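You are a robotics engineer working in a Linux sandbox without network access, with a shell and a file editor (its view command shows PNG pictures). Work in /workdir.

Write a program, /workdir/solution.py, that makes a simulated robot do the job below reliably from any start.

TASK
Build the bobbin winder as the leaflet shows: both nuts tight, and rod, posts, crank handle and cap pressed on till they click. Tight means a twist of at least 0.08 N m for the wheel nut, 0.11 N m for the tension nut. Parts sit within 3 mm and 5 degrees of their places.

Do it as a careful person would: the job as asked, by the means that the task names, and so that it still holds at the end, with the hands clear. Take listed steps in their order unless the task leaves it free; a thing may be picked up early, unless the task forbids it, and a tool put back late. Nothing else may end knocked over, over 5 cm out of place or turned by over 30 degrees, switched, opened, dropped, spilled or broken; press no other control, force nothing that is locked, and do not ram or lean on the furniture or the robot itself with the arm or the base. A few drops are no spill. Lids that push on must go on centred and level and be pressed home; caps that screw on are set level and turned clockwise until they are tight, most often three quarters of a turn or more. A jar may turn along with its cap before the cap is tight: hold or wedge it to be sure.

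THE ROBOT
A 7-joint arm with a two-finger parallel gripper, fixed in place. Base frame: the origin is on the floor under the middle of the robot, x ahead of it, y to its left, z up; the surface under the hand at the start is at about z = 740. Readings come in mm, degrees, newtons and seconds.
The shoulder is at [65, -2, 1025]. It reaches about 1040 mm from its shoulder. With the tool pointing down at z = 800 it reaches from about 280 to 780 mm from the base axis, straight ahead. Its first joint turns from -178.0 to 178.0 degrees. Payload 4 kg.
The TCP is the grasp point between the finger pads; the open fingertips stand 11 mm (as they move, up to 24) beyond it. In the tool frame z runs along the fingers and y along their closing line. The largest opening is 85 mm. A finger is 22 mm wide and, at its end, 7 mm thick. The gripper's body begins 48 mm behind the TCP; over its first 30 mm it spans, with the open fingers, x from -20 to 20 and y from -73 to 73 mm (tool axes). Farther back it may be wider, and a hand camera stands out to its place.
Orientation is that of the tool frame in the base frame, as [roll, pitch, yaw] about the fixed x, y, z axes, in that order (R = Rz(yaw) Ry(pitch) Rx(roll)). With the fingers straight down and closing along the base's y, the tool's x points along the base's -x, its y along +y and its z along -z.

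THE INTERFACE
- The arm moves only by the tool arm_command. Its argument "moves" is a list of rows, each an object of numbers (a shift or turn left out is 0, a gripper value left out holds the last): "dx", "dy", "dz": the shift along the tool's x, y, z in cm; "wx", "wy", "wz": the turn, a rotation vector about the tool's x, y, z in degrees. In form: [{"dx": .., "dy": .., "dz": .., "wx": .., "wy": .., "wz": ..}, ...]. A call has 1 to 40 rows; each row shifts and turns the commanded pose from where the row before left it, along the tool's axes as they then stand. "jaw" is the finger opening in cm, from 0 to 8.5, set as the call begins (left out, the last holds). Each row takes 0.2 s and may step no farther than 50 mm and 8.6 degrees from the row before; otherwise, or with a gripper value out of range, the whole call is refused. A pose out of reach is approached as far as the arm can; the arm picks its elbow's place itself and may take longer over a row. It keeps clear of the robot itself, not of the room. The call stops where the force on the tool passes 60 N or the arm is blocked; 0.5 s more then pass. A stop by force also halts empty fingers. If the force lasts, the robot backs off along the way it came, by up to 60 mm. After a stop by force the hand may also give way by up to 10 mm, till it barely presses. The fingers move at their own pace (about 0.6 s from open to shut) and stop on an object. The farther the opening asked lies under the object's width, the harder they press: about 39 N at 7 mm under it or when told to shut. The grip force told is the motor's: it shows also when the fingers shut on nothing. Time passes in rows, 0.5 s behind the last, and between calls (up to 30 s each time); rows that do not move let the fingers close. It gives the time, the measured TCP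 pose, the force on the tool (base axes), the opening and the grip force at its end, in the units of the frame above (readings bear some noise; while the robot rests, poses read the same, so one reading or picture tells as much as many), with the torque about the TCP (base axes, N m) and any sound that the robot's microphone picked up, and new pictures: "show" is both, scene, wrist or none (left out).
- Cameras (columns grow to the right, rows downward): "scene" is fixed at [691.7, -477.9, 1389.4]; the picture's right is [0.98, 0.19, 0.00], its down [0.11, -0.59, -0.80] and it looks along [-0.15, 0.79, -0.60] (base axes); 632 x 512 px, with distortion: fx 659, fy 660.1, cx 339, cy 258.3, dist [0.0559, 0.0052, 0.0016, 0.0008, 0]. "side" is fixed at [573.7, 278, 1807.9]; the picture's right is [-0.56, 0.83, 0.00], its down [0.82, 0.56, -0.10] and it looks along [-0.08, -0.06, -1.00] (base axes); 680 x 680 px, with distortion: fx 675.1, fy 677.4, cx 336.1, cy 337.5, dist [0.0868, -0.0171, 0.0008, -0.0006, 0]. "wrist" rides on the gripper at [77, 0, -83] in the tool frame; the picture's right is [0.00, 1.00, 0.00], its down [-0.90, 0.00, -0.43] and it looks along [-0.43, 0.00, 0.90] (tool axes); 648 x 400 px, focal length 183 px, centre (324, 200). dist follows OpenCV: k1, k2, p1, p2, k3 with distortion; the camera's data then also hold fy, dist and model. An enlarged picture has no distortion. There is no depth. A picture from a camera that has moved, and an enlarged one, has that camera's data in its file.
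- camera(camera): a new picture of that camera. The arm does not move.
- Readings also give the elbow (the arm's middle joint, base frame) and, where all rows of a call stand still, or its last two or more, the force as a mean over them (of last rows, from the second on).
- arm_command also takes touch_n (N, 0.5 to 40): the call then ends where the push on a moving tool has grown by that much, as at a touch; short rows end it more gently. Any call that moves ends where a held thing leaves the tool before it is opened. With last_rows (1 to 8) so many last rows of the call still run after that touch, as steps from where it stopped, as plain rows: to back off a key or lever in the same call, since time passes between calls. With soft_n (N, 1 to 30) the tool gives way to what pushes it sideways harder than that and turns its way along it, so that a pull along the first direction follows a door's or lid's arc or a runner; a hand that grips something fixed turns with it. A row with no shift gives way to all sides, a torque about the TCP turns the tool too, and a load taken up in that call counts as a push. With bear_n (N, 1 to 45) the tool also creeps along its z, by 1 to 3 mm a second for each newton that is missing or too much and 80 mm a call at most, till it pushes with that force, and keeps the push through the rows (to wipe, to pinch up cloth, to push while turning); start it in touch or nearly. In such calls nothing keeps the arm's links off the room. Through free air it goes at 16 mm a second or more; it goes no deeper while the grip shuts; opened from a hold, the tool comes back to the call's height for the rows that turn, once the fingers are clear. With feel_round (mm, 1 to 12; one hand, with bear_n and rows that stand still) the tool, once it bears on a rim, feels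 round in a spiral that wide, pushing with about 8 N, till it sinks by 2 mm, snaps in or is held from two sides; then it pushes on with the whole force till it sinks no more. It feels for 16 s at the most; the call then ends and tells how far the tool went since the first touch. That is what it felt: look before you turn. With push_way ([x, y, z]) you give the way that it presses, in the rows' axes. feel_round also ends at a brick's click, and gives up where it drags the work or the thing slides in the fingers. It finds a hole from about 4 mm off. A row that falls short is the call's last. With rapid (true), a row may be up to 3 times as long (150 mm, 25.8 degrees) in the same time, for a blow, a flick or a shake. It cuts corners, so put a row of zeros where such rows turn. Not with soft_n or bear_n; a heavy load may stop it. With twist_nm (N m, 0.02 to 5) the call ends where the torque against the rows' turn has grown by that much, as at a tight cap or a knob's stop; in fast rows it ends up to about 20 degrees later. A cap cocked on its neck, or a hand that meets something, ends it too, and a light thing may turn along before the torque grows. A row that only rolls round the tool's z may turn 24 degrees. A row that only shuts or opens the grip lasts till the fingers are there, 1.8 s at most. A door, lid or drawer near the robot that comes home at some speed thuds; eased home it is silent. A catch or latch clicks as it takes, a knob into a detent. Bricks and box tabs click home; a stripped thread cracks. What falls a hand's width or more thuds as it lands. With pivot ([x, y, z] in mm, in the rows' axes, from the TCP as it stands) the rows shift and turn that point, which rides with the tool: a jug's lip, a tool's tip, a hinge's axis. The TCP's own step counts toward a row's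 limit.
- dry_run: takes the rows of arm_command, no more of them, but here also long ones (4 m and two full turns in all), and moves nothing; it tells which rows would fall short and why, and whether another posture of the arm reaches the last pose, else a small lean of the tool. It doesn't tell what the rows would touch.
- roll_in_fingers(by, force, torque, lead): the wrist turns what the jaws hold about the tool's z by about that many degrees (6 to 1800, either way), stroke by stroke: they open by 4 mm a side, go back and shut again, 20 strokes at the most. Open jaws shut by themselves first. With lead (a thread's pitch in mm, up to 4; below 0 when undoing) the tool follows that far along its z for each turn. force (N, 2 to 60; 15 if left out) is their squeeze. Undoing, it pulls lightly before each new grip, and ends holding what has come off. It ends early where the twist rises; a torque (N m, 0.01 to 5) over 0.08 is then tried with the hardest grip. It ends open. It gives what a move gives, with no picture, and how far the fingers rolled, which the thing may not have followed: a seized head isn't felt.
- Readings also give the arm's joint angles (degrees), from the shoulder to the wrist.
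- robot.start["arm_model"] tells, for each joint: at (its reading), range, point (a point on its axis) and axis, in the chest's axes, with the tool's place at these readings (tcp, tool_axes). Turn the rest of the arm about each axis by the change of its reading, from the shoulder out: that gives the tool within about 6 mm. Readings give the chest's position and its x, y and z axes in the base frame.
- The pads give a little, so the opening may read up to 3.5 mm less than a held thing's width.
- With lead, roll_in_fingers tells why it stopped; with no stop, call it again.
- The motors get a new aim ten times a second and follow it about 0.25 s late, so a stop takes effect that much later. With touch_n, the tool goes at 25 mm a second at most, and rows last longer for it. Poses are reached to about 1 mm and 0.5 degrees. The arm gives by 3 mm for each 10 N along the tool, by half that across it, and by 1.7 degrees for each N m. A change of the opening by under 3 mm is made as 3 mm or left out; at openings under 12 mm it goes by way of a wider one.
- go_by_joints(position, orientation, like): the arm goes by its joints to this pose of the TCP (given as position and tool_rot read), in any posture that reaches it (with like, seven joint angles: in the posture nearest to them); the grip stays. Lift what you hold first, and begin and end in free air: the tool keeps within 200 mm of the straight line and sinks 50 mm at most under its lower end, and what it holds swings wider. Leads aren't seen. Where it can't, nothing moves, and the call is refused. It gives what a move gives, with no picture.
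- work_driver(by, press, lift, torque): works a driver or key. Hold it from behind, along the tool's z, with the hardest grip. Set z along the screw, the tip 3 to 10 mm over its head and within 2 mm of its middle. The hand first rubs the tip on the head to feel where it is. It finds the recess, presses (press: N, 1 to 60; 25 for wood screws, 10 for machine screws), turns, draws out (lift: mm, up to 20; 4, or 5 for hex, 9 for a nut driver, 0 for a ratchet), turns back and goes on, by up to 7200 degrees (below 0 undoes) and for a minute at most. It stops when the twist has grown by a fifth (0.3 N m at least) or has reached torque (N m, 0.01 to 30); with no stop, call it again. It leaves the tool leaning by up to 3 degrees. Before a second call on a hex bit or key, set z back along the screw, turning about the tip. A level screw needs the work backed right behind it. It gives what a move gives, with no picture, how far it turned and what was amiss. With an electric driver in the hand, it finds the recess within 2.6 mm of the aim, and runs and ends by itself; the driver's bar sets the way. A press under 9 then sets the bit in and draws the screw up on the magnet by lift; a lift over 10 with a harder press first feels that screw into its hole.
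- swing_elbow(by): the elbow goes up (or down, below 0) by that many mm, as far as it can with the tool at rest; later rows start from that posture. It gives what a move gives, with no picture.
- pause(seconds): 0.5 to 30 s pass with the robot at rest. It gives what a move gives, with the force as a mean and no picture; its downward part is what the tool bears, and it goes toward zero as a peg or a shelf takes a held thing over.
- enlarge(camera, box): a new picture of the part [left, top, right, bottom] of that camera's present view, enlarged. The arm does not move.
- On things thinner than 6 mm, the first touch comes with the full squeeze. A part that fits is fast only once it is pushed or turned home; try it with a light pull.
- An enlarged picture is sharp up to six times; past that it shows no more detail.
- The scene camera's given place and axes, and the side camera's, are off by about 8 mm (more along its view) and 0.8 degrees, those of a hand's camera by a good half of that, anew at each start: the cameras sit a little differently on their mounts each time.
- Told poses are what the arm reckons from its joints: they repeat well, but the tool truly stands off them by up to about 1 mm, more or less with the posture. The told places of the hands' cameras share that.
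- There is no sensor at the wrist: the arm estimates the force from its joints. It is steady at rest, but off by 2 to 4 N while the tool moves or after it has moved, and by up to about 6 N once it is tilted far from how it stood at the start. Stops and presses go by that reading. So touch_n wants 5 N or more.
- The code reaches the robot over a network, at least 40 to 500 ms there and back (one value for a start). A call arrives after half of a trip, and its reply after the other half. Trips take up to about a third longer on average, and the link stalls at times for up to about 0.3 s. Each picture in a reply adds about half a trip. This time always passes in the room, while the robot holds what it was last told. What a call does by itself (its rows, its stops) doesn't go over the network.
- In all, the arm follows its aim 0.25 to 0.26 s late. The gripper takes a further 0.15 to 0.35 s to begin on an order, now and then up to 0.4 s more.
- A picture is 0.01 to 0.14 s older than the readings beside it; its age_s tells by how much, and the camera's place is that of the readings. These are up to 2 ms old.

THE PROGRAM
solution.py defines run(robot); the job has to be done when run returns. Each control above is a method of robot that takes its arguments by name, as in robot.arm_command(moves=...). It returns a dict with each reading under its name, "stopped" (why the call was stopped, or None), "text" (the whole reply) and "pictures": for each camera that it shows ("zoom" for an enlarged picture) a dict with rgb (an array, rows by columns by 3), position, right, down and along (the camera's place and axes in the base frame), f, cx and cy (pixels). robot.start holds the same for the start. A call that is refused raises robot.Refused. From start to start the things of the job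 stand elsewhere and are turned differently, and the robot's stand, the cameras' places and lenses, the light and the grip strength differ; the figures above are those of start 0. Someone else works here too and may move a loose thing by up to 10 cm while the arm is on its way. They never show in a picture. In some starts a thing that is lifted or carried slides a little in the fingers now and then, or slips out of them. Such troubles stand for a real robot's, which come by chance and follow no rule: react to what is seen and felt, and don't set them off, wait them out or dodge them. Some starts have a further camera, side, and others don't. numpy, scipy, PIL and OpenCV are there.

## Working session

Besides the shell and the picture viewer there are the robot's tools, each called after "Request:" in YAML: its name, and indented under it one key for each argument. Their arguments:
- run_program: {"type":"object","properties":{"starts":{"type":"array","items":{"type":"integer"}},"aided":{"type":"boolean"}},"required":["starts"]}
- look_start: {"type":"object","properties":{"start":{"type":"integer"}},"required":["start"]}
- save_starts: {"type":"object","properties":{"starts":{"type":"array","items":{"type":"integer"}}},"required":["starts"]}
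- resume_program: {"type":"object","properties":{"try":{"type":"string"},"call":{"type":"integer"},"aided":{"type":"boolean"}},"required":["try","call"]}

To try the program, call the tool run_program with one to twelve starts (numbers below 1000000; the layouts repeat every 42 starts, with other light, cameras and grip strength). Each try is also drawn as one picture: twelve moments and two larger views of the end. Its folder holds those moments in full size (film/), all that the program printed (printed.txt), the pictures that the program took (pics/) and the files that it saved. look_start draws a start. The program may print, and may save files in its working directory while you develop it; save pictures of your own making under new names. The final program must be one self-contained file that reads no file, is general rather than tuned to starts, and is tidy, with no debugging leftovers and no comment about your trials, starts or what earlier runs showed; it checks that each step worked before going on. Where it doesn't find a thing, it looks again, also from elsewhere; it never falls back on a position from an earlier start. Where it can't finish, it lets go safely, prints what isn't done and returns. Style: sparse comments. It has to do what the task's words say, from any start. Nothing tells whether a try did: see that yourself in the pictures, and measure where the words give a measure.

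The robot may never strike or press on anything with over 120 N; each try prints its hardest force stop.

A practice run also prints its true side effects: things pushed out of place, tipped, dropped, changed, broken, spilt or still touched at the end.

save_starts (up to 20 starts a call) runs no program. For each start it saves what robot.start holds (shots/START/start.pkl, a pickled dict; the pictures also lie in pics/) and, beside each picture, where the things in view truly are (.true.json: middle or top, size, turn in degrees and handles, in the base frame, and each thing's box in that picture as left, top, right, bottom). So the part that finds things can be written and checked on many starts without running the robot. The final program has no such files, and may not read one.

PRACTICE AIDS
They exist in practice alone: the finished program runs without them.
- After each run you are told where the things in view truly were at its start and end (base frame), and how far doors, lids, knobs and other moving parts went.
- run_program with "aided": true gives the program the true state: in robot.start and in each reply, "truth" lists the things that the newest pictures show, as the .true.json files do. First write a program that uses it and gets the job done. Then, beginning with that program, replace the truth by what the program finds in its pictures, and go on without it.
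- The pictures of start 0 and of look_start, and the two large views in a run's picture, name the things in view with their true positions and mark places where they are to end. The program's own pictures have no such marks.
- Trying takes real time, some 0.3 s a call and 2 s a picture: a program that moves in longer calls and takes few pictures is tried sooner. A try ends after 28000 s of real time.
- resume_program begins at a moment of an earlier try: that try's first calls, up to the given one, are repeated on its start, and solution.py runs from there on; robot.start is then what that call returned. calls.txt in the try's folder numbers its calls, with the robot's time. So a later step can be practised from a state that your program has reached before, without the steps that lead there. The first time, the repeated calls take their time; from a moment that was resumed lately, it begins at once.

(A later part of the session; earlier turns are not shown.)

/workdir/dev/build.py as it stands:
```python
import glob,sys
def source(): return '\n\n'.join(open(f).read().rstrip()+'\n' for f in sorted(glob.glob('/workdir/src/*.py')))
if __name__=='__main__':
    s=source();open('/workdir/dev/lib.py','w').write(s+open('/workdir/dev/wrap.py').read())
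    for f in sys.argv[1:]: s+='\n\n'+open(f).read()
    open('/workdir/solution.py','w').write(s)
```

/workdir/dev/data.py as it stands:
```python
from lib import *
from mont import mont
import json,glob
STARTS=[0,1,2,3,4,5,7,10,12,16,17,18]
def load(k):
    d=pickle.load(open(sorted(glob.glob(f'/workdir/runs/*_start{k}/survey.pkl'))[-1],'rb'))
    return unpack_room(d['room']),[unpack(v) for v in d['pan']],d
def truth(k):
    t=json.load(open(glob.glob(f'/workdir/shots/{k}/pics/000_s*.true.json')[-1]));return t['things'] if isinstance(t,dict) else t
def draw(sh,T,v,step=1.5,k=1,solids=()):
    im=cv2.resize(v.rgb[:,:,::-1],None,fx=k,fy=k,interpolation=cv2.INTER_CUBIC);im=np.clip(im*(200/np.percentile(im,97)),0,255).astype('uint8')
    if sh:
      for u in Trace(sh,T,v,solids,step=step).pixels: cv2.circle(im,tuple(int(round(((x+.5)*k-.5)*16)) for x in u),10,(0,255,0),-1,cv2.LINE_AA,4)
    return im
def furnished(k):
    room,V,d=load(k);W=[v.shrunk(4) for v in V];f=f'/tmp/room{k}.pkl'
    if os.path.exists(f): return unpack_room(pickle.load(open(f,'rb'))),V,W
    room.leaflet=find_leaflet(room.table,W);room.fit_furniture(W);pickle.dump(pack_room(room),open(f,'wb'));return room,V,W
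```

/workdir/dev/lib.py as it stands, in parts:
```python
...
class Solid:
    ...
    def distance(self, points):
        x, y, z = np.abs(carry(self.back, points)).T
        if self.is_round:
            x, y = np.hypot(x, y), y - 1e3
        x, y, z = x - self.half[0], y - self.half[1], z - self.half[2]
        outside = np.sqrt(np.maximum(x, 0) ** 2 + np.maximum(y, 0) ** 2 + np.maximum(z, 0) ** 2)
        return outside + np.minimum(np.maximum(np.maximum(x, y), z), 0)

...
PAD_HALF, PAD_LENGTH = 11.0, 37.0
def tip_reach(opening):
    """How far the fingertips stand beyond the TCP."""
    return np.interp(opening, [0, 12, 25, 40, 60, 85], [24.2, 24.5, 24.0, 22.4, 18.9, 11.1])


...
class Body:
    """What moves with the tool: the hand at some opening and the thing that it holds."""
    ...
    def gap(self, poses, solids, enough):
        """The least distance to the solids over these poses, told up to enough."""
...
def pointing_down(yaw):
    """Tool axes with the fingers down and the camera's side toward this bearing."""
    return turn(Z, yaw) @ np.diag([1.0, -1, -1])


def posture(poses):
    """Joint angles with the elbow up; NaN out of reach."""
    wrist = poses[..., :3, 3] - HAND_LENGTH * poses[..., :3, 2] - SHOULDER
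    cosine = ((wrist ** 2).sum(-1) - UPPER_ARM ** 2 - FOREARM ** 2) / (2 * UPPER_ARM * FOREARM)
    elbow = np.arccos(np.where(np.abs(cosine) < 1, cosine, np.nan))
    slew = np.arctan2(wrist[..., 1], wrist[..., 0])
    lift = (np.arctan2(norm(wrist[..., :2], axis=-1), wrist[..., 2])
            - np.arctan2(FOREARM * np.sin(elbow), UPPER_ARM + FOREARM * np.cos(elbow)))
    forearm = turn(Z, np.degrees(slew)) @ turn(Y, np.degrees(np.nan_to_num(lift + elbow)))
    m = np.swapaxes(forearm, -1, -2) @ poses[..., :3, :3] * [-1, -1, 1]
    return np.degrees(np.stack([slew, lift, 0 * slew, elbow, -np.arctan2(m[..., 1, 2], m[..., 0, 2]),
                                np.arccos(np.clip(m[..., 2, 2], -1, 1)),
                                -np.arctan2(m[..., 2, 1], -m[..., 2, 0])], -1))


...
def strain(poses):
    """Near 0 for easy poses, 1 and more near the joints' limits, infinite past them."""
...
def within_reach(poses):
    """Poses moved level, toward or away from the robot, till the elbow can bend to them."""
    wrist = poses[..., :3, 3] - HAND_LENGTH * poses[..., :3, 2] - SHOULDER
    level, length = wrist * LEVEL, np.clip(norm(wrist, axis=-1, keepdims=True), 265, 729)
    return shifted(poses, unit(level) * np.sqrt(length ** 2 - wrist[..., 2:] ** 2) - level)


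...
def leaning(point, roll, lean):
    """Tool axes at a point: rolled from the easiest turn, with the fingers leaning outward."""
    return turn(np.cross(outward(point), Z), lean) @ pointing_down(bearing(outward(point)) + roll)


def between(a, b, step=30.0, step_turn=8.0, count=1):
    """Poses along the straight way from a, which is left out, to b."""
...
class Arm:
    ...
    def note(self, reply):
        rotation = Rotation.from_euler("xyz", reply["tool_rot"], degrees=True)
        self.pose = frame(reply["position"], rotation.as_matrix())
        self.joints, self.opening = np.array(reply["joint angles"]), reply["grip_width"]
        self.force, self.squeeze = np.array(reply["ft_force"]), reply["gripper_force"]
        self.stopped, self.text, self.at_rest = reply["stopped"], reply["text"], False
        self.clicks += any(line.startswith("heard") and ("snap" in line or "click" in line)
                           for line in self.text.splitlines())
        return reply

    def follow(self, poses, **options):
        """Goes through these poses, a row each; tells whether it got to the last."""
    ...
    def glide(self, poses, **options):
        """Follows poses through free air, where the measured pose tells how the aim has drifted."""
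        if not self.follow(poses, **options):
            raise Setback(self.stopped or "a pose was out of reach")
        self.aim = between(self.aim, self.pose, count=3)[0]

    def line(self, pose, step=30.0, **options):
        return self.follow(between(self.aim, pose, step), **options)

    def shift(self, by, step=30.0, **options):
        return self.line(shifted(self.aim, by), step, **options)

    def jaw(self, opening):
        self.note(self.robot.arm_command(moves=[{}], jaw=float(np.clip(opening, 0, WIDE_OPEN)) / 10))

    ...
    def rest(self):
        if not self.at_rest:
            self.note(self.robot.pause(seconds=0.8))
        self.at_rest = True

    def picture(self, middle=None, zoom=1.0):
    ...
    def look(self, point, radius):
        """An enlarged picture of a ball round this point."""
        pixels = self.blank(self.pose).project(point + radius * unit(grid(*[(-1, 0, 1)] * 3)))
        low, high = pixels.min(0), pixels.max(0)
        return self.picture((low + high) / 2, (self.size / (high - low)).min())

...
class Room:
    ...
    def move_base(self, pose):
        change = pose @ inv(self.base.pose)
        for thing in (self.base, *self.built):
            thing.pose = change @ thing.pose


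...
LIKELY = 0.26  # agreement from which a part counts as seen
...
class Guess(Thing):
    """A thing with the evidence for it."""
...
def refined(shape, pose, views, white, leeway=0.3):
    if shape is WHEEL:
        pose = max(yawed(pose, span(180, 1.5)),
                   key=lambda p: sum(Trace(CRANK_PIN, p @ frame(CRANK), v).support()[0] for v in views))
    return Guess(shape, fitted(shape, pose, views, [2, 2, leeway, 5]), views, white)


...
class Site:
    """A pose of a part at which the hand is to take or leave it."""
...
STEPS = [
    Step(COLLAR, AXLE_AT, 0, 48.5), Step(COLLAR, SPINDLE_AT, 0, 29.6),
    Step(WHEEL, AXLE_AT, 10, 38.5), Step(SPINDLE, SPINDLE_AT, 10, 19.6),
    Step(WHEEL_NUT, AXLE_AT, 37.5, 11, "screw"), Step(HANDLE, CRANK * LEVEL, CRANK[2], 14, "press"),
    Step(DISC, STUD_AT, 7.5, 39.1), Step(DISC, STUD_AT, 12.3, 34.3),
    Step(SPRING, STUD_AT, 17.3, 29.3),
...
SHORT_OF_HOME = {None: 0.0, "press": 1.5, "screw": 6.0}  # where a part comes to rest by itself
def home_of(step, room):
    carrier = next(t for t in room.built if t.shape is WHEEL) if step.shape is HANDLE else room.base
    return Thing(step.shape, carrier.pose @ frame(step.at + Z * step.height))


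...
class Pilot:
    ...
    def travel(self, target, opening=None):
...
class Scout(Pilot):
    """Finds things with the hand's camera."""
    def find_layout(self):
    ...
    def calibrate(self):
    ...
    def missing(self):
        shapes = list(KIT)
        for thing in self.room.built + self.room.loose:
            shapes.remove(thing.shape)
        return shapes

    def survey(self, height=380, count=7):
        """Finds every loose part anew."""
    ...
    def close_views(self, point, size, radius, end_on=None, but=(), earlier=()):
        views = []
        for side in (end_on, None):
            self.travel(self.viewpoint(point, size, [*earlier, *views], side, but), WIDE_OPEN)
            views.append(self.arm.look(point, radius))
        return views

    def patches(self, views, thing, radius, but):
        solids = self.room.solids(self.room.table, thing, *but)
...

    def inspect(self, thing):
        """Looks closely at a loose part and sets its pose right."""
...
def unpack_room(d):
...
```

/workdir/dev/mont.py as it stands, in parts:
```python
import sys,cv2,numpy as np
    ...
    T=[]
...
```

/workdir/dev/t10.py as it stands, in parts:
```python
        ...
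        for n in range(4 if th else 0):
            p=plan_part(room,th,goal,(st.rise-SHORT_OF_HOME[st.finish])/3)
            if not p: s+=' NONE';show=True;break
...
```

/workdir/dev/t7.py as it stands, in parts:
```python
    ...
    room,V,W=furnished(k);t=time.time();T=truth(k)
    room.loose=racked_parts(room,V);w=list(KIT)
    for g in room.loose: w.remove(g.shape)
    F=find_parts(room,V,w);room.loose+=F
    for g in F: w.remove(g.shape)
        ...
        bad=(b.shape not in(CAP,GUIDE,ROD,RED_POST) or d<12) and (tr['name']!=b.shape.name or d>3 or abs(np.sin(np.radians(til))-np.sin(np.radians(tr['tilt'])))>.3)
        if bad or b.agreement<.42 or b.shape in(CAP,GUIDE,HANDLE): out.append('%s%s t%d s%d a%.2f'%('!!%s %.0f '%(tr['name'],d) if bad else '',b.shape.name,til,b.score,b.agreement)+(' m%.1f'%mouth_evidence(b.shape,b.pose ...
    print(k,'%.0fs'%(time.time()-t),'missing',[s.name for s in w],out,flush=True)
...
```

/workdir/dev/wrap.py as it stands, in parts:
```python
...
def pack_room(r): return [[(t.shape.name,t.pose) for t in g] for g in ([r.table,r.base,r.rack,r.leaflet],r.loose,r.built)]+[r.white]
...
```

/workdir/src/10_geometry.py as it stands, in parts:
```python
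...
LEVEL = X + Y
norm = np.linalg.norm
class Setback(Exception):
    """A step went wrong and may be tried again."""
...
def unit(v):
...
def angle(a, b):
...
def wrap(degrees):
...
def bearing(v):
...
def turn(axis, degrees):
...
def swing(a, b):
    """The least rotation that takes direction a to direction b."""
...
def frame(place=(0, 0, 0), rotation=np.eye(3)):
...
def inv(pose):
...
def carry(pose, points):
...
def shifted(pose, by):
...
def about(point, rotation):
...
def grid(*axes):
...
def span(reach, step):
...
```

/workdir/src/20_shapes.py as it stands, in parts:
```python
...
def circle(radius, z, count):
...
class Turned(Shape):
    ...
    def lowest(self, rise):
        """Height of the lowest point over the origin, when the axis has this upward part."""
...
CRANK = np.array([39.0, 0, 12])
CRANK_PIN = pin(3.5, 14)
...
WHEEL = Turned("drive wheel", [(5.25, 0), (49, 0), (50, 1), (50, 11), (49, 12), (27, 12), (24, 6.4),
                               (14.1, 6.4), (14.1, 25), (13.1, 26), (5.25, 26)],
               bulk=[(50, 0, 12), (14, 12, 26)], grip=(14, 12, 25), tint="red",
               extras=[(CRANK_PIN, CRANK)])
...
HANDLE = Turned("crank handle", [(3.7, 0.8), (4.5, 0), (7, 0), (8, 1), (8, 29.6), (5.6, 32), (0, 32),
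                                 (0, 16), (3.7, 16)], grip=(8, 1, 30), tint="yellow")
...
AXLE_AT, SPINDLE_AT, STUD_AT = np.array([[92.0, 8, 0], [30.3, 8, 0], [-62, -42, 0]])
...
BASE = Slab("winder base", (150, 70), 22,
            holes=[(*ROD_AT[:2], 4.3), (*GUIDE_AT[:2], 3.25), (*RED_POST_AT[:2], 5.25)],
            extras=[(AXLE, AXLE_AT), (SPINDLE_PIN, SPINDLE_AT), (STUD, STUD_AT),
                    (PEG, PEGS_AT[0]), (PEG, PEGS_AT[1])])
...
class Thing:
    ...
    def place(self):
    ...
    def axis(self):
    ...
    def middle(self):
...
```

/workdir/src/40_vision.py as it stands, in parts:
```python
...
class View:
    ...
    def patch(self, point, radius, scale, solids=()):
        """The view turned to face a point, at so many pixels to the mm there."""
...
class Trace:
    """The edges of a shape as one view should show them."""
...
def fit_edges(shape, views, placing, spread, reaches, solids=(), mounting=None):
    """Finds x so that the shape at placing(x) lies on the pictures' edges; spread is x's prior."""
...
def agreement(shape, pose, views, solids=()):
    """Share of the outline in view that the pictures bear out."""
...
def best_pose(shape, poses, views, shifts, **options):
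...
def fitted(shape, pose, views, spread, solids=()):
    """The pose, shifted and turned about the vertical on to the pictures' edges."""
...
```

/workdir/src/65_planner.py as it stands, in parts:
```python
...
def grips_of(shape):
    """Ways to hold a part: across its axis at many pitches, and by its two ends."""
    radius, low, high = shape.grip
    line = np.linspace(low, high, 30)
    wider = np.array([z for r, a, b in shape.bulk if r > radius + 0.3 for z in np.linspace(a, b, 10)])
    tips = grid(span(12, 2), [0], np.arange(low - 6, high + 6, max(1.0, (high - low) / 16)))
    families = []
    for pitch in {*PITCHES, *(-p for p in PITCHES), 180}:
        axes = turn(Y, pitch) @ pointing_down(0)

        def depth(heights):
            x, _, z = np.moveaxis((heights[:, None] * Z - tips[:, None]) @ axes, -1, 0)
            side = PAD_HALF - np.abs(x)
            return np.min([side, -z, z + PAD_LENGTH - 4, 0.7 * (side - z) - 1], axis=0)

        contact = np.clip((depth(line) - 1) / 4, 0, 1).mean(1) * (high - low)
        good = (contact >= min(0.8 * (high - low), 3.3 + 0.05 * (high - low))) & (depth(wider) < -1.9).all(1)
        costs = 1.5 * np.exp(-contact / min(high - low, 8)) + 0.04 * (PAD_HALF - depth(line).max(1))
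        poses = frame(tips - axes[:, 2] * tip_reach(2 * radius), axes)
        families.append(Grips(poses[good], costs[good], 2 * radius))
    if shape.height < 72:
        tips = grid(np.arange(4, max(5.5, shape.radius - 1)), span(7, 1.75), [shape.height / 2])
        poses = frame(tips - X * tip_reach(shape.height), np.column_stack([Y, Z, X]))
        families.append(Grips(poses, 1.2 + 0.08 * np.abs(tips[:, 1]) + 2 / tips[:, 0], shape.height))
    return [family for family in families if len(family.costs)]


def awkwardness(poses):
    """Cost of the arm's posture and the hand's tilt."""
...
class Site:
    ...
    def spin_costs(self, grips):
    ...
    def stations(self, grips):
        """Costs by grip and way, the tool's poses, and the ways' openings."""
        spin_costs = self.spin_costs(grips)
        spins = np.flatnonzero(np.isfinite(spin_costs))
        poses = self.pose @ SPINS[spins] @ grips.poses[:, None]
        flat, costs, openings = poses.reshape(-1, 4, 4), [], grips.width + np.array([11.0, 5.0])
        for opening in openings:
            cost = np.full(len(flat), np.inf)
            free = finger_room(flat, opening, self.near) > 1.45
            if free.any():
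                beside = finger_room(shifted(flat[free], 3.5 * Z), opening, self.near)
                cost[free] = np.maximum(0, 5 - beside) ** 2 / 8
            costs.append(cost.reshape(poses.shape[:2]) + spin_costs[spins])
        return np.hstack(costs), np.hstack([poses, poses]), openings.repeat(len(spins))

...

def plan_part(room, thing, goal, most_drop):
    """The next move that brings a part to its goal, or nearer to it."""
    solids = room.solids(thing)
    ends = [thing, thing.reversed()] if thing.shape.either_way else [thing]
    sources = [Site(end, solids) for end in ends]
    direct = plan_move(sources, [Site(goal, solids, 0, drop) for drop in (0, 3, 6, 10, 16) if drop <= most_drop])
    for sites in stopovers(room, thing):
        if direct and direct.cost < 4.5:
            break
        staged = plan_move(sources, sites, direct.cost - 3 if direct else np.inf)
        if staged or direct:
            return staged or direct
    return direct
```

```bash
cd /workdir && python3 - <<'E'
s=open('src/65_planner.py').read()
s=s.replace("def plan_part(room, thing, goal, most_drop):","def plan_part(room, thing, goal, most_drop, moved):").replace("if direct and direct.cost < 4.5:","if direct and (moved or direct.cost < 4.5):")
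open('src/65_planner.py','w').write(s)
E
sed -i 's|SHORT_OF_HOME\[st.finish\])/3)|SHORT_OF_HOME[st.finish])/3,n)|' dev/t10.py
cat > src/80_handling.py <<'E'
# ---------------------------------------------------------------- handling parts

class Handler(Scout):
    """Takes parts up, sets them down and fits them."""

    def lower(self, pose, step, touch):
        """Goes to the pose unless the hand meets something; tells how far above it the hand stays."""
        arm = self.arm
        before = arm.force
        for _ in range(4):
            if arm.line(pose, step, touch_n=touch) or norm(arm.force - before) > 0.6 * touch:
                break
        return arm.pose[2, 3] - pose[2, 3]

    def ease(self):
        self.arm.shift(Z * (self.arm.pose[2, 3] - self.arm.aim[2, 3]))

    def rise(self, by):
        self.arm.glide(within_reach(between(self.arm.aim, shifted(self.arm.aim, Z * by), 8)))

    def reach_round(self, thing, pose, opening):
        """Brings the open fingers down beside a thing."""
        clear = thing.top + 10 - Body(opening).lowest(pose)
        self.travel(within_reach(shifted(pose, Z * clear)), opening)
        if self.lower(pose, 3, 9) > 1.5:
            self.rise(clear)
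            raise Setback(f"the fingers met something beside the {thing.shape.name}")

    def take(self, thing, plan):
        arm = self.arm
        self.reach_round(thing, plan.take.pose, plan.take.opening)
        arm.jaw(0)
        if not -4 < arm.opening - plan.width < 1.5:
            found = arm.opening
            arm.jaw(plan.take.opening)
            self.rise(thing.shape.height + 20)
            raise Setback(f"the fingers shut to {found:.1f} mm in place of the {thing.shape.name}")
        self.room.loose.remove(thing)
        planned = inv(plan.leave.pose) @ shifted(plan.goal.pose, Z * plan.drop)
        off = (inv(arm.pose) @ plan.take.pose)[:3, 3]
        self.held, self.width = Thing(thing.shape, shifted(planned, off * [1, 0, 1])), arm.opening
        self.rise(25)

    def holding(self):
        return self.held and self.arm.opening > max(2.0, self.width - 4)

    def let_go(self, opening):
        arm = self.arm
        thing = Thing(self.held.shape, arm.pose @ self.held.pose)
        arm.jaw(opening)
        self.held = None
        self.rise(thing.top + 12 - Body(opening).lowest(arm.aim))

    def regauge(self):
        """Sees how the held part sits in the fingers now."""
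        arm, held, shape = self.arm, self.held, self.held.shape
        if not self.holding():
            raise Setback(f"the {shape.name} has slipped out")
        view = arm.look(carry(arm.pose, held.middle), shape.reach + 10)
        tool, pad = arm.pose, Z * (tip_reach(arm.opening) - 7)
        coarse, fine = ([view.patch(carry(tool, held.middle), shape.reach + 14, scale)] for scale in (2, 5))

        def fit(pose, spread):
            def placing(x):
                return tool @ frame(x[:3]) @ about(pad, turn(Y, x[3])) @ pose
            return Guess(shape, placing(fit_edges(shape, fine, placing, spread, [6, 4, 3, 2])), fine, self.room.white)

        stayed = fit(held.pose, [1, 0.5, 0.03, 0.3])
        rough = best_pose(shape, [tool @ about(pad, turn(Y, a)) @ held.pose for a in span(24, 4)], coarse,
                          grid(span(8, 0.8), [0], span(10, 1)) @ tool[:3, :3].T, step=2, exact=True)
        slipped = fit(inv(tool) @ rough, [1, 0.5, 1, 2])
        best = slipped if slipped.score > stayed.score + 0.15 * abs(stayed.score) + 8 else stayed
        held.pose = inv(tool) @ best.pose
        return stayed, slipped, fine

    def aim_for(self, goal, like):
        """The tool pose, turned much like the given one, that puts the held part at the goal."""
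        axes = swing(like[:3, :3] @ self.held.axis, goal.axis) @ like[:3, :3]
        return frame(goal.place - axes @ self.held.place, axes)

    def set_down(self, plan):
        self.travel(shifted(plan.leave.pose, 16 * Z))
        self.regauge()
        pose = shifted(self.aim_for(plan.goal, plan.leave.pose), Z * plan.drop)
        self.lower(shifted(pose, -0.7 * Z), 1.5, 6)
        self.let_go(plan.leave.opening)
        self.room.loose.append(plan.goal)

    def refit_base(self, point):
        """Sees where the base stands, as told from the hand's present pose."""
        arm, room = self.arm, self.room
        views = [arm.picture(), arm.look(point, 60)]
        solids = room.solids(room.table, room.base)
        if self.held:
            solids += self.held.shape.solids(arm.pose @ self.held.pose)
        pose = fitted(BASE, room.base.pose, views[:1], [2, 2, 0.03, 1], solids)
        pose = fitted(BASE, pose, views, [1, 1, 0.1, 0.5], solids)
        if agreement(BASE, pose, views, solids) < 0.25:
            raise Setback("the base is not where it was")
        room.move_base(pose)

    def insert(self, step, plan):
        """Lowers the held part on to its pin or into its hole, trying round about if it meets the rim."""
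        arm, short = self.arm, SHORT_OF_HOME[step.finish] + plan.drop
        rim = step.rise - short
        self.travel(within_reach(shifted(plan.leave.pose, Z * (rim + 14))))
        rings = [(0, 0), *((1.2, a) for a in (0, 180, 60, 240, 120, 300)), (0, 0),
                 *((2.3, a) for a in range(0, 360, 36))]
        for radius, way in rings:
            self.regauge()
            if radius == 0:
                self.refit_base(home_of(step, self.room).place)
            aside = radius * turn(Z, way) @ unit(plan.leave.pose[:3, 0] * LEVEL)
            pose = shifted(self.aim_for(home_of(step, self.room), plan.leave.pose), aside + Z * short)
            self.lower(shifted(pose, Z * (rim + 3)), 4, 8)
            arm.rest()
            arm.aim = between(arm.aim, arm.pose, count=2)[0]
            left = self.lower(shifted(pose, -Z * (0.7 if step.finish is None else 2.5) * (plan.drop == 0)), 1.2, 7)
            if left < max(rim - 3.2, 2.0) and not (step.at is AXLE_AT and 9 < rim - left < 14.2):
                break
            arm.line(shifted(pose, Z * (rim + 5)), 5)
        else:
            raise Setback(f"the {step.shape.name} would not go on")
        if left > 2:
            self.lower(pose, 1.2, 12)
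        self.ease()
        self.let_go(plan.leave.opening)

    def upright_pose(self, point, opening, but, leans=(0,), rolls=span(120, 15)):
        """The freest easy tool pose with the fingertips at a point."""
        roll, lean = grid(rolls, leans).T
        axes = leaning(point, roll, lean)
        poses = frame(point - axes[..., 2] * tip_reach(opening), axes)
        costs = strain(poses) + strain(shifted(poses, 25 * Z)) + np.abs(lean) / 15 + np.abs(roll) / 500
        body, solids = Body(opening), self.room.solids(*but)
        for k in np.argsort(costs)[:np.isfinite(costs).sum()]:
            if body.gap(poses[k], solids, 3) >= 3:
                return poses[k]
        raise Setback("there is no room for the hand")

    def press(self, thing):
        """Presses on a part's top with shut fingers till it clicks."""
        arm = self.arm
        pose = self.upright_pose(thing.place + thing.axis * thing.shape.height, 0, [thing], span(24, 4))
        self.travel(shifted(pose, 22 * Z), 0)
        clicks, before = arm.clicks, arm.force
        self.lower(shifted(pose, -3 * Z), 1.5, 6)
        spot = arm.pose[:3, 3]
        while arm.clicks == clicks and (arm.force - before)[2] < 52 and spot[2] - arm.aim[2, 3] < 45:
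            if arm.pose[2, 3] < pose[2, 3] - 5:
                break
            if not arm.shift(LEVEL * (spot - arm.pose[:3, 3] + 0.15 * (arm.force - before)) - 2.5 * Z):
                break
        arm.line(shifted(pose, 4 * Z), 4)
        self.rise(20)

    def tighten(self, thing):
        """Rolls a nut down its thread till it stops hard."""
        arm, width = self.arm, 2 * thing.shape.radius
        pose = self.upright_pose(thing.place + 3.5 * Z, width, [thing], rolls=[-45])
        self.reach_round(thing, pose, width + 9)
        rolled, tight = 0.0, False
        while not tight and rolled < 3600:
            for by, torque in ((900, 0.2), (90, 0.3)):
                reply = arm.note(arm.robot.roll_in_fingers(by=by, lead=1, torque=torque))
                rolled += max(reply["fingers rolled"], 100)
                if "twist" not in (arm.stopped or ""):
                    break
                tight = True
        arm.aim = arm.pose
        self.rise(25)
        return tight

    def turn_crank(self, lever):
        """Turns the wheel by a part on its crank till the crank points along the base."""
        arm, room = self.arm, self.room
        wheel = next(t for t in room.built if t.shape is WHEEL)
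        for _ in range(4):
            by = np.clip(wrap(bearing(room.base.pose[:3, 0]) - bearing(wheel.pose[:3, 0])), -110, 110)
            if abs(by) < 2:
                return
            crank, opening = Thing(lever, wheel.pose @ frame(CRANK)), 2 * lever.radius + 6
            over = np.degrees(np.arcsin(3 / CRANK[0])) * np.sign(by)
            arc = np.array([about(wheel.place, turn(Z, a))
                            for a in (*np.linspace(0, by + over, 3 + int(abs(by + over) / 2.5)), by)])
            ways = [arc @ crank.pose @ frame(Z * (5 + tip_reach(opening)), pointing_down(yaw)) for yaw in (0, 180)]
            way = min(ways, key=lambda way: strain(way).max())
            self.reach_round(crank, way[0], opening)
            arm.follow(way[1:], touch_n=12)
            self.rise(lever.height + 10)
            change = about(wheel.place, turn(Z, bearing(arm.pose[:3, 0]) - bearing(way[0, :3, 0])))
            for thing in room.built:
                if thing.shape in (WHEEL, HANDLE):
                    thing.pose = change @ thing.pose
            self.check(wheel)

    def check(self, thing, rise=0.0):
        """How far above its place a built part is seen; None if it is not seen there."""
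        room, shape = self.room, thing.shape
        views = self.close_views(thing.middle, shape.height / 2, shape.reach + 12, but=[room.base, *room.built])
        coarse, fine = self.patches(views, thing, shape.reach + 16, [])
        pose = best_pose(shape, [thing.pose], coarse, grid(span(2, 1), span(2, 1), np.arange(-2, rise + 3)), exact=True)
        seen = refined(shape, pose, fine, room.white, 1)
        if seen.agreement < LIKELY:
            return None
        if shape is WHEEL:
            change = about(thing.place, seen.pose[:3, :3] @ thing.pose[:3, :3].T)
            for part in room.built:
                if part.shape in (WHEEL, HANDLE):
                    part.pose = change @ part.pose
        self.last = seen, fine
        return seen.place[2] - thing.place[2]
E
cat > src/90_job.py <<'E'
# ---------------------------------------------------------------- the job

class Builder(Handler):
    def bring(self, step):
        room, shape = self.room, step.shape
        home = home_of(step, room)
        goal = Thing(shape, shifted(home.pose, Z * SHORT_OF_HOME[step.finish]))
        things = [thing for thing in room.loose if thing.shape is shape]
        if not things:
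            raise Setback(f"no {shape.name} is to be seen")
        thing = min(things, key=lambda thing: norm(thing.place - home.place))
        for moved in range(5):
            self.inspect(thing)
            plan = plan_part(room, thing, goal, (step.rise - SHORT_OF_HOME[step.finish]) / 3, moved)
            if not plan:
                break
            self.take(thing, plan)
            if plan.goal is goal:
                return self.insert(step, plan)
            self.set_down(plan)
            thing = plan.goal
        raise Setback(f"there is no way to take the {shape.name}")

    def do(self, step):
        self.bring(step)
        thing = home_of(step, self.room)
        self.room.built.append(thing)
        high = self.check(thing, step.rise)
        if step.finish == "press":
            self.press(thing)
        if step.finish == "screw":
            self.tighten(Thing(thing.shape, shifted(thing.pose, Z * high)))
        if step.finish:
            self.check(thing, step.rise)
        if step.shape is WHEEL:
            self.turn_crank(CRANK_PIN)
        if step.shape is HANDLE:
            self.check(self.room.built[2])
            self.turn_crank(HANDLE)
E
cat > dev/log.py <<'E'
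import traceback
LOG=[];NPIC=[0];ME=[None]
def log(*a):
    s=' '.join(('%.2f'%x if isinstance(x,(float,np.floating)) else str(x)) for x in a)
    with open('log.txt','a') as f: f.write('%d %.0f %s\n'%(ME[0].arm.robot.n,ME[0].arm.robot.t,s))
def dbg(views,things,tag):
    ims=[]
    for v in views:
        k=300/len(v.rgb);im=cv2.resize(v.rgb[:,:,::-1],(300,300),interpolation=cv2.INTER_CUBIC if k>1 else cv2.INTER_AREA);im=np.clip(im*(210/max(np.percentile(im,97),30)),0,255).astype('uint8')
        for t,c in zip(things,((0,255,0),(0,0,255))):
            for u in Trace(t.shape,t.pose,v,step=float(round(t.shape.reach/6))).pixels: cv2.circle(im,tuple(int(round(((x+.5)*k-.5)*16)) for x in u),10,c,-1,cv2.LINE_AA,4)
        ims.append(im)
    cv2.imwrite('d%04d_%s.jpg'%(ME[0].arm.robot.n,tag),np.hstack(ims))
class Counted:
    def __init__(s,r,n=0): s.r=r;s.n=n;s.t=r.start.get('t',0);s.start=r.start;s.Refused=r.Refused
    def __getattr__(s,k):
        def f(**kw):
            s.n+=1;r=getattr(s.r,k)(**kw);s.t=r.get('t',s.t)
            h=[l for l in r['text'].split('\n') if l.startswith('heard') or 'out of reach' in l]
            if k=='roll_in_fingers': log('   roll',kw,r.get('fingers rolled'),np.array(r['position']),r['joint angles'][6],r['stopped'],h)
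            elif r['stopped'] or h: log('   stop',k,r['stopped'],h,np.array(r.get('ft_force')))
            return r
        return f
def hook(cls,name,after=None,before=None):
    old=getattr(cls,name)
    def f(s,*a,**k):
        b=before(s,*a,**k) if before else None
        r=old(s,*a,**k)
        if after: after(s,r,b,*a,**k)
        return r
    setattr(cls,name,f)
GS=[]
_gi=Guess.__init__
def gi(s,shape,pose,views,*a,**k): _gi(s,shape,pose,views,*a,**k);GS.append((s,views));del GS[:-2]
Guess.__init__=gi
def gbest(shape): return max((g for g in GS if g[0].shape is shape and g[1] is GS[-1][1]),key=lambda g:g[0].score)
_ins=Scout.inspect
def ins(s,t,*a):
    m=t.middle
    try: return _ins(s,t,*a)
    finally:
        if GS and GS[-1][0].shape is t.shape: g,v=gbest(t.shape);log(' inspect',t.shape.name,g.middle.round(),'moved',g.middle-m,'tilt',round(angle(g.axis,Z)),'a',g.agreement);dbg(v,[g],'see')
Scout.inspect=ins
hook(Handler,'take',lambda s,r,b,t,p:log('  took',s.width,s.arm.opening,s.arm.squeeze),lambda s,t,p:log('  plan',p.cost,'tilts',round(angle(p.take.pose[:3,2],-Z)),round(angle(p.leave.pose[:3,2],-Z)),'w',p.width,p.take.opening,p.leave.opening,'drop',p.drop,'held',(inv(p.leave.pose)@p.goal.pose)[:3,3],'q',posture(p.take.pose).round(),posture(p.leave.pose).round()))
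def rg(s,r,b):
    (a,v),(c,_)=GS;T=s.arm.pose;mid=lambda p:carry(p,Z*a.shape.height/2)
    f=lambda g:'%s %.1fdeg s%d a%.2f'%(mid(inv(T)@g.pose)-mid(b),np.degrees(np.cross(b[:3,2],(inv(T)@g.pose)[:3,2])[1]),g.score,g.agreement)
    log('  held',f(a),'|',f(c),'SLID'*int(norm(T@s.held.pose-a.pose)>1e-3));dbg(v,[a,c] if norm(T@s.held.pose-a.pose)>1e-3 else [a],'held')
hook(Handler,'regauge',rg,lambda s:s.held.pose)
hook(Handler,'refit_base',lambda s,r,b,p:log('  base',carry(s.room.base.pose@inv(b),p)-p,'z',s.room.base.place[2]),lambda s,p:s.room.base.pose)
hook(Handler,'lower',lambda s,r,b,p,*a:log('  lower',a,s.arm.pose[:3,3]-p[:3,3],'F',s.arm.force-b),lambda s,*a:s.arm.force)
def ck(s,r,b,t,*a,**k): g,v=gbest(t.shape);log(' check',t.shape.name,r,g.place-t.place,'a',g.agreement,*(['yaw',wrap(bearing(g.pose[:3,0])-bearing(s.room.base.pose[:3,0]))] if t.shape is WHEEL else []));dbg(v,[g],'check')
hook(Handler,'check',ck)
hook(Scout,'survey',lambda s,r,b,*a:log('survey missing',[x.name for x in s.missing()],[(t.shape.name,round(angle(t.axis,Z))) for t in s.room.loose if t.axis[2]<.9],'cpu',time.process_time()))
def state(s,step):
    k=[x is step for x in STEPS].index(True);a=s.arm;log('STEP',k,step.shape.name,'cpu',time.process_time())
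    pickle.dump(dict(room=pack_room(s.room),mount=a.mount,aim=a.aim,k=k,n=a.robot.n),open('state%02d.pkl'%k,'wb'))
hook(Builder,'do',None,state)
E
cat > dev/x2.py <<'E'
def run(robot):
    s=ME[0]=Builder(Counted(robot))
    try:
        s.find_layout();s.calibrate();s.survey()
        for st in STEPS: s.do(st)
    except Exception: log(traceback.format_exc());print(traceback.format_exc()[-600:])
E
python3 dev/build.py dev/wrap.py dev/log.py dev/x2.py; cd dev; sed -i 's/racked_parts(room,V)/racked_parts(room,V,KIT)/; s/find_parts(room,V,w)/find_parts(room,V,blobs(room,W),w)/; s/if bad or b.agreement<.42 or b.shape in(CAP,GUIDE,HANDLE)/if bad or b.agreement<.33/' t7.py
export OMP_NUM_THREADS=1 OPENBLAS_NUM_THREADS=1; (python3 t7.py 0 1 2 3 4 5;python3 t10.py 0 1 2 3 4 5) > /tmp/a & (python3 t7.py 7 10 12 16 17 18;python3 t10.py 7 10 12 16 17 18) > /tmp/b; wait; cat /tmp/a /tmp/b
```

```text
0 16s missing ['metal bobbin'] []
1 19s missing [] []
2 18s missing [] []
3 19s missing [] []
4 17s missing [] []
5 20s missing [] []
0 11s handle: 2.1(24>24)@90 3.5(37>53) 1s | post: 0.6(0>0)@90 0.6(0>0)@90 0.6(0>0)@90 0.6(0>0)@90 4s | seat: 2.5(31>31) 1s
1 7s handle: 2.4(23>0 end)@90 3.5(37>53) 1s | seat: 2.5(31>31) 2s
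2 8s wheel: 2.8(31>31) 0s | seat: 2.4(31>31) 2s | cap: 3.0(53>37)@90 3.7(37>53) 1s
3 8s handle: 3.3(37>53) 1s | nut: 3.7(37>53) 0s | seat: 2.5(31>31) 2s
4 10s nut: 3.0(37>53) 0s | handle: 0.5(0>0)@90 3.7(37>53) 2s | seat: 2.4(31>31) 2s
5 10s nut: 3.1(37>53) 0s | seat: 2.4(31>31) 2s
7 18s missing [] []
10 19s missing [] []
12 19s missing ['tyred spindle'] ['white post t89 s23 a0.29']
16 20s missing ['tension spring'] ['!!wheel nut 4 wheel nut t0 s62 a0.54', '!!tension nut 3 tension nut t0 s60 a0.57', 'white post t89 s30 a0.32']
17 20s missing [] []
18 16s missing [] ['white post t89 s34 a0.32']
7 6s seat: 2.5(31>31) 1s | bobbin: 3.1(53>37) 0s
10 10s spindle: 2.9(6>6 end)@95 0.7(6>6)@95 0.7(6>6)@95 0.7(6>6)@95 2s | handle: 4.5(37>53) 0s | seat: 2.4(31>31) 2s
12 9s post: 2.7(0>0 end)@90 0.6(0>0)@90 0.6(0>0)@90 0.6(0>0)@90 1s | seat: 2.5(31>31) 2s
16 8s handle: 3.4(37>53) 1s | seat: 2.5(31>31) 2s
17 13s handle: 3.1(37>53) 1s | nut: 3.9(53>37) 0s | post: NONE 2s | seat: 2.4(31>31) 2s | spool: 3.9(53>53 d3) 4s
18 5s seat: 2.4(31>31) 0s
```

```bash
cd /workdir/dev && cat > t11.py <<'E'
from data import *
import lib
from collections import Counter
k=int(sys.argv[1]);room=unpack_room(pickle.load(open(f'/tmp/found{k}.pkl','rb')))
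C=Counter()
def li(self,pose,opening):
    way=shifted(pose,np.array([0,12,30])[:,None]*Z);why='ok'
    if not np.isfinite(strain(way)).all(): why='strain'
    else:
      for n,(pts,ex) in enumerate(Body(opening).pieces):
        for s in self.solids:
            if min(s.distance(carry(w,pts)).min() for w in way)-ex<1.3: why='box%d %s'%(n,s.half.round())
    C[(tuple(self.pose[:3,3].astype(int).tolist()),round(angle(pose[:3,2],-Z)*np.sign(pose[2,0])),why)]+=1;return why=='ok'
for st in STEPS:
    home=home_of(st,room);goal=Thing(st.shape,shifted(home.pose,Z*SHORT_OF_HOME[st.finish]))
    th=next((t for t in room.loose if t.shape is st.shape),None)
    if sys.argv[2] in st.shape.name:
        Site.lets_in=li;print(th.middle,th.axis,'rack frame',carry(inv(room.rack.pose),[th.place,th.place+th.axis*th.shape.height]))
        p=plan_part(room,th,goal,(st.rise-SHORT_OF_HOME[st.finish])/3,0);break
    if th: room.loose.remove(th)
    room.built.append(home)
for c in C.items(): print(c)
E
python3 t11.py 0 white; python3 t11.py 10 spindle;python3 t11.py 17 white
```

```text
[584.08 371.34 747.04] [0.25 0.97 0.  ] rack frame [[248.44  99.93  -8.84]
 [223.97 141.22  -8.84]]
(((578, 348, 747), 0, 'ok'), 1)
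(((602, 19, 746), 0, 'ok'), 1)
[451.76 385.48 748.6 ] [ 0.64 -0.76 -0.1 ] rack frame [[107.94  88.53  -3.76]
 [155.55  84.47  -8.36]]
(((436, 403, 750), 0, 'ok'), 1)
(((574, -3, 750), 0, 'ok'), 1)
[292.1  -19.09 747.29] [-0.35 -0.94  0.  ] rack frame [[  30.68 -154.4    -8.62]
 [  75.73 -170.99   -8.62]]
(((300, 3, 747), -8, 'strain'), 1)
(((541, -124, 746), 0, 'ok'), 1)
```

```bash
cd /workdir && python3 - <<'E'
s=open('src/65_planner.py').read()
s=s.replace('''    tips = grid(span(12, 2), [0], np.arange(low - 6, high + 6, max(1.0, (high - low) / 16)))
''','')
s=s.replace('''        axes = turn(Y, pitch) @ pointing_down(0)
''','''        axes = turn(Y, pitch) @ pointing_down(0)
        across = span(12, 2)
        if 30 < abs(pitch) < 150:
            deepest = radius - 1.7 - PAD_HALF * abs(axes[0, 0])
            across = np.sign(pitch) * (np.array([-8, -5, -3, -1, 0, 1, 2, 4, 7]) - deepest)
        tips = grid(across, [0], np.arange(low - 6, high + 6, max(1.0, (high - low) / 16)))
''').replace("3.3 + 0.05 * (high - low))","2.2)").replace("np.arange(4, max(5.5, shape.radius - 1))","np.arange(2.2, max(5.5, min(15, shape.radius - 1)))")
s=s.replace('''        spin_costs = self.spin_costs(grips)
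        spins = np.flatnonzero(np.isfinite(spin_costs))
''','''        spins = np.flatnonzero(np.isfinite(self.spin_costs(grips)))
''').replace("cost.reshape(poses.shape[:2]) + spin_costs[spins])","cost.reshape(poses.shape[:2]) + unease)").replace('''        for opening in openings:
''','''        unease = self.cost + awkwardness(flat).reshape(poses.shape[:2])
        for opening in openings:
''')
open('src/65_planner.py','w').write(s)
E
python3 dev/build.py dev/wrap.py dev/log.py dev/x2.py; cd dev;export OMP_NUM_THREADS=1 OPENBLAS_NUM_THREADS=1; (python3 t10.py 0 1 2 3 4 5) > /tmp/a & (python3 t10.py 7 10 12 16 17 18) > /tmp/b; wait; cat /tmp/a /tmp/b | sed 's/| seat[^|]*//'
```

```text
0 8s handle: 2.1(24>24)@90 3.5(37>53) 1s | post: 0.4(0>0)@90 3.8(37>53) 1s 
1 9s handle: 2.3(23>0 end)@90 3.5(37>53) 1s 
2 9s wheel: 2.9(31>31) 0s | post: 1.1(0>0)@90 3.8(37>53) 1s | cap: 2.9(53>37)@90 3.5(37>53) 1s
3 9s handle: 3.3(37>53) 1s | nut: 3.6(37>53) 1s 
4 9s nut: 3.1(45>45) 0s | handle: 0.5(0>0)@90 3.7(37>53) 2s | post: 4.3(45>45) 1s 
5 9s nut: 3.1(37>53) 0s | post: 1.5(8>0)@90 3.8(37>53) 2s 
7 8s post: 2.0(0>0 end)@90 4.3(37>53) 1s | bobbin: 3.1(53>37) 0s
10 11s spindle: 2.9(6>6 end)@95 0.6(6>6)@95 0.6(6>6)@95 0.6(6>6)@95 3s | handle: 4.3(37>53) 0s | post: 1.6(0>0)@90 3.8(37>53) 2s 
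12 11s post: 2.6(0>0 end)@90 0.4(0>0)@90 0.4(0>0)@90 0.4(0>0)@90 1s 
16 7s handle: 3.2(37>53) 1s | post: 3.5(37>53) 1s 
17 12s handle: 3.1(37>53) 1s | nut: 3.8(53>37) 0s | post: NONE 2s | spool: 3.0(53>53) 2s
18 5s post: 1.5(12>12)@90 0.8(0>0)@90 4.7(37>53) 1s 
```

```bash
cd /workdir && ls && wc -l src/*.py dev/*.py
```

```text
dev
pics
runs
shots
solution.py
src
start0
   129 src/10_geometry.py
   243 src/20_shapes.py
    73 src/30_hand.py
   174 src/40_vision.py
   206 src/50_arm.py
    95 src/60_room.py
   161 src/62_finder.py
   161 src/65_planner.py
    23 src/68_steps.py
    69 src/70_pilot.py
   131 src/75_survey.py
   212 src/80_handling.py
    39 src/90_job.py
     6 dev/build.py
    15 dev/cal0.py
    19 dev/cal1.py
    47 dev/core0.py
    18 dev/data.py
    19 dev/k.py
    16 dev/leaf.py
  1748 dev/lib.py
    58 dev/log.py
    38 dev/meas.py
    28 dev/meas2.py
    28 dev/meas3.py
    13 dev/mont.py
    17 dev/ortho.py
    46 dev/prof.py
    20 dev/prof2.py
    14 dev/stat.py
    17 dev/t1.py
    16 dev/t10.py
    22 dev/t11.py
    12 dev/t2.py
     5 dev/t3.py
    17 dev/t4.py
    17 dev/t5.py
     8 dev/t6.py
    14 dev/t7.py
     9 dev/t8.py
     4 dev/t9.py
     6 dev/trace.py
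    56 dev/vis0.py
     8 dev/wrap.py
    71 dev/x0.py
    10 dev/x1.py
     6 dev/x2.py
  4164 total
```

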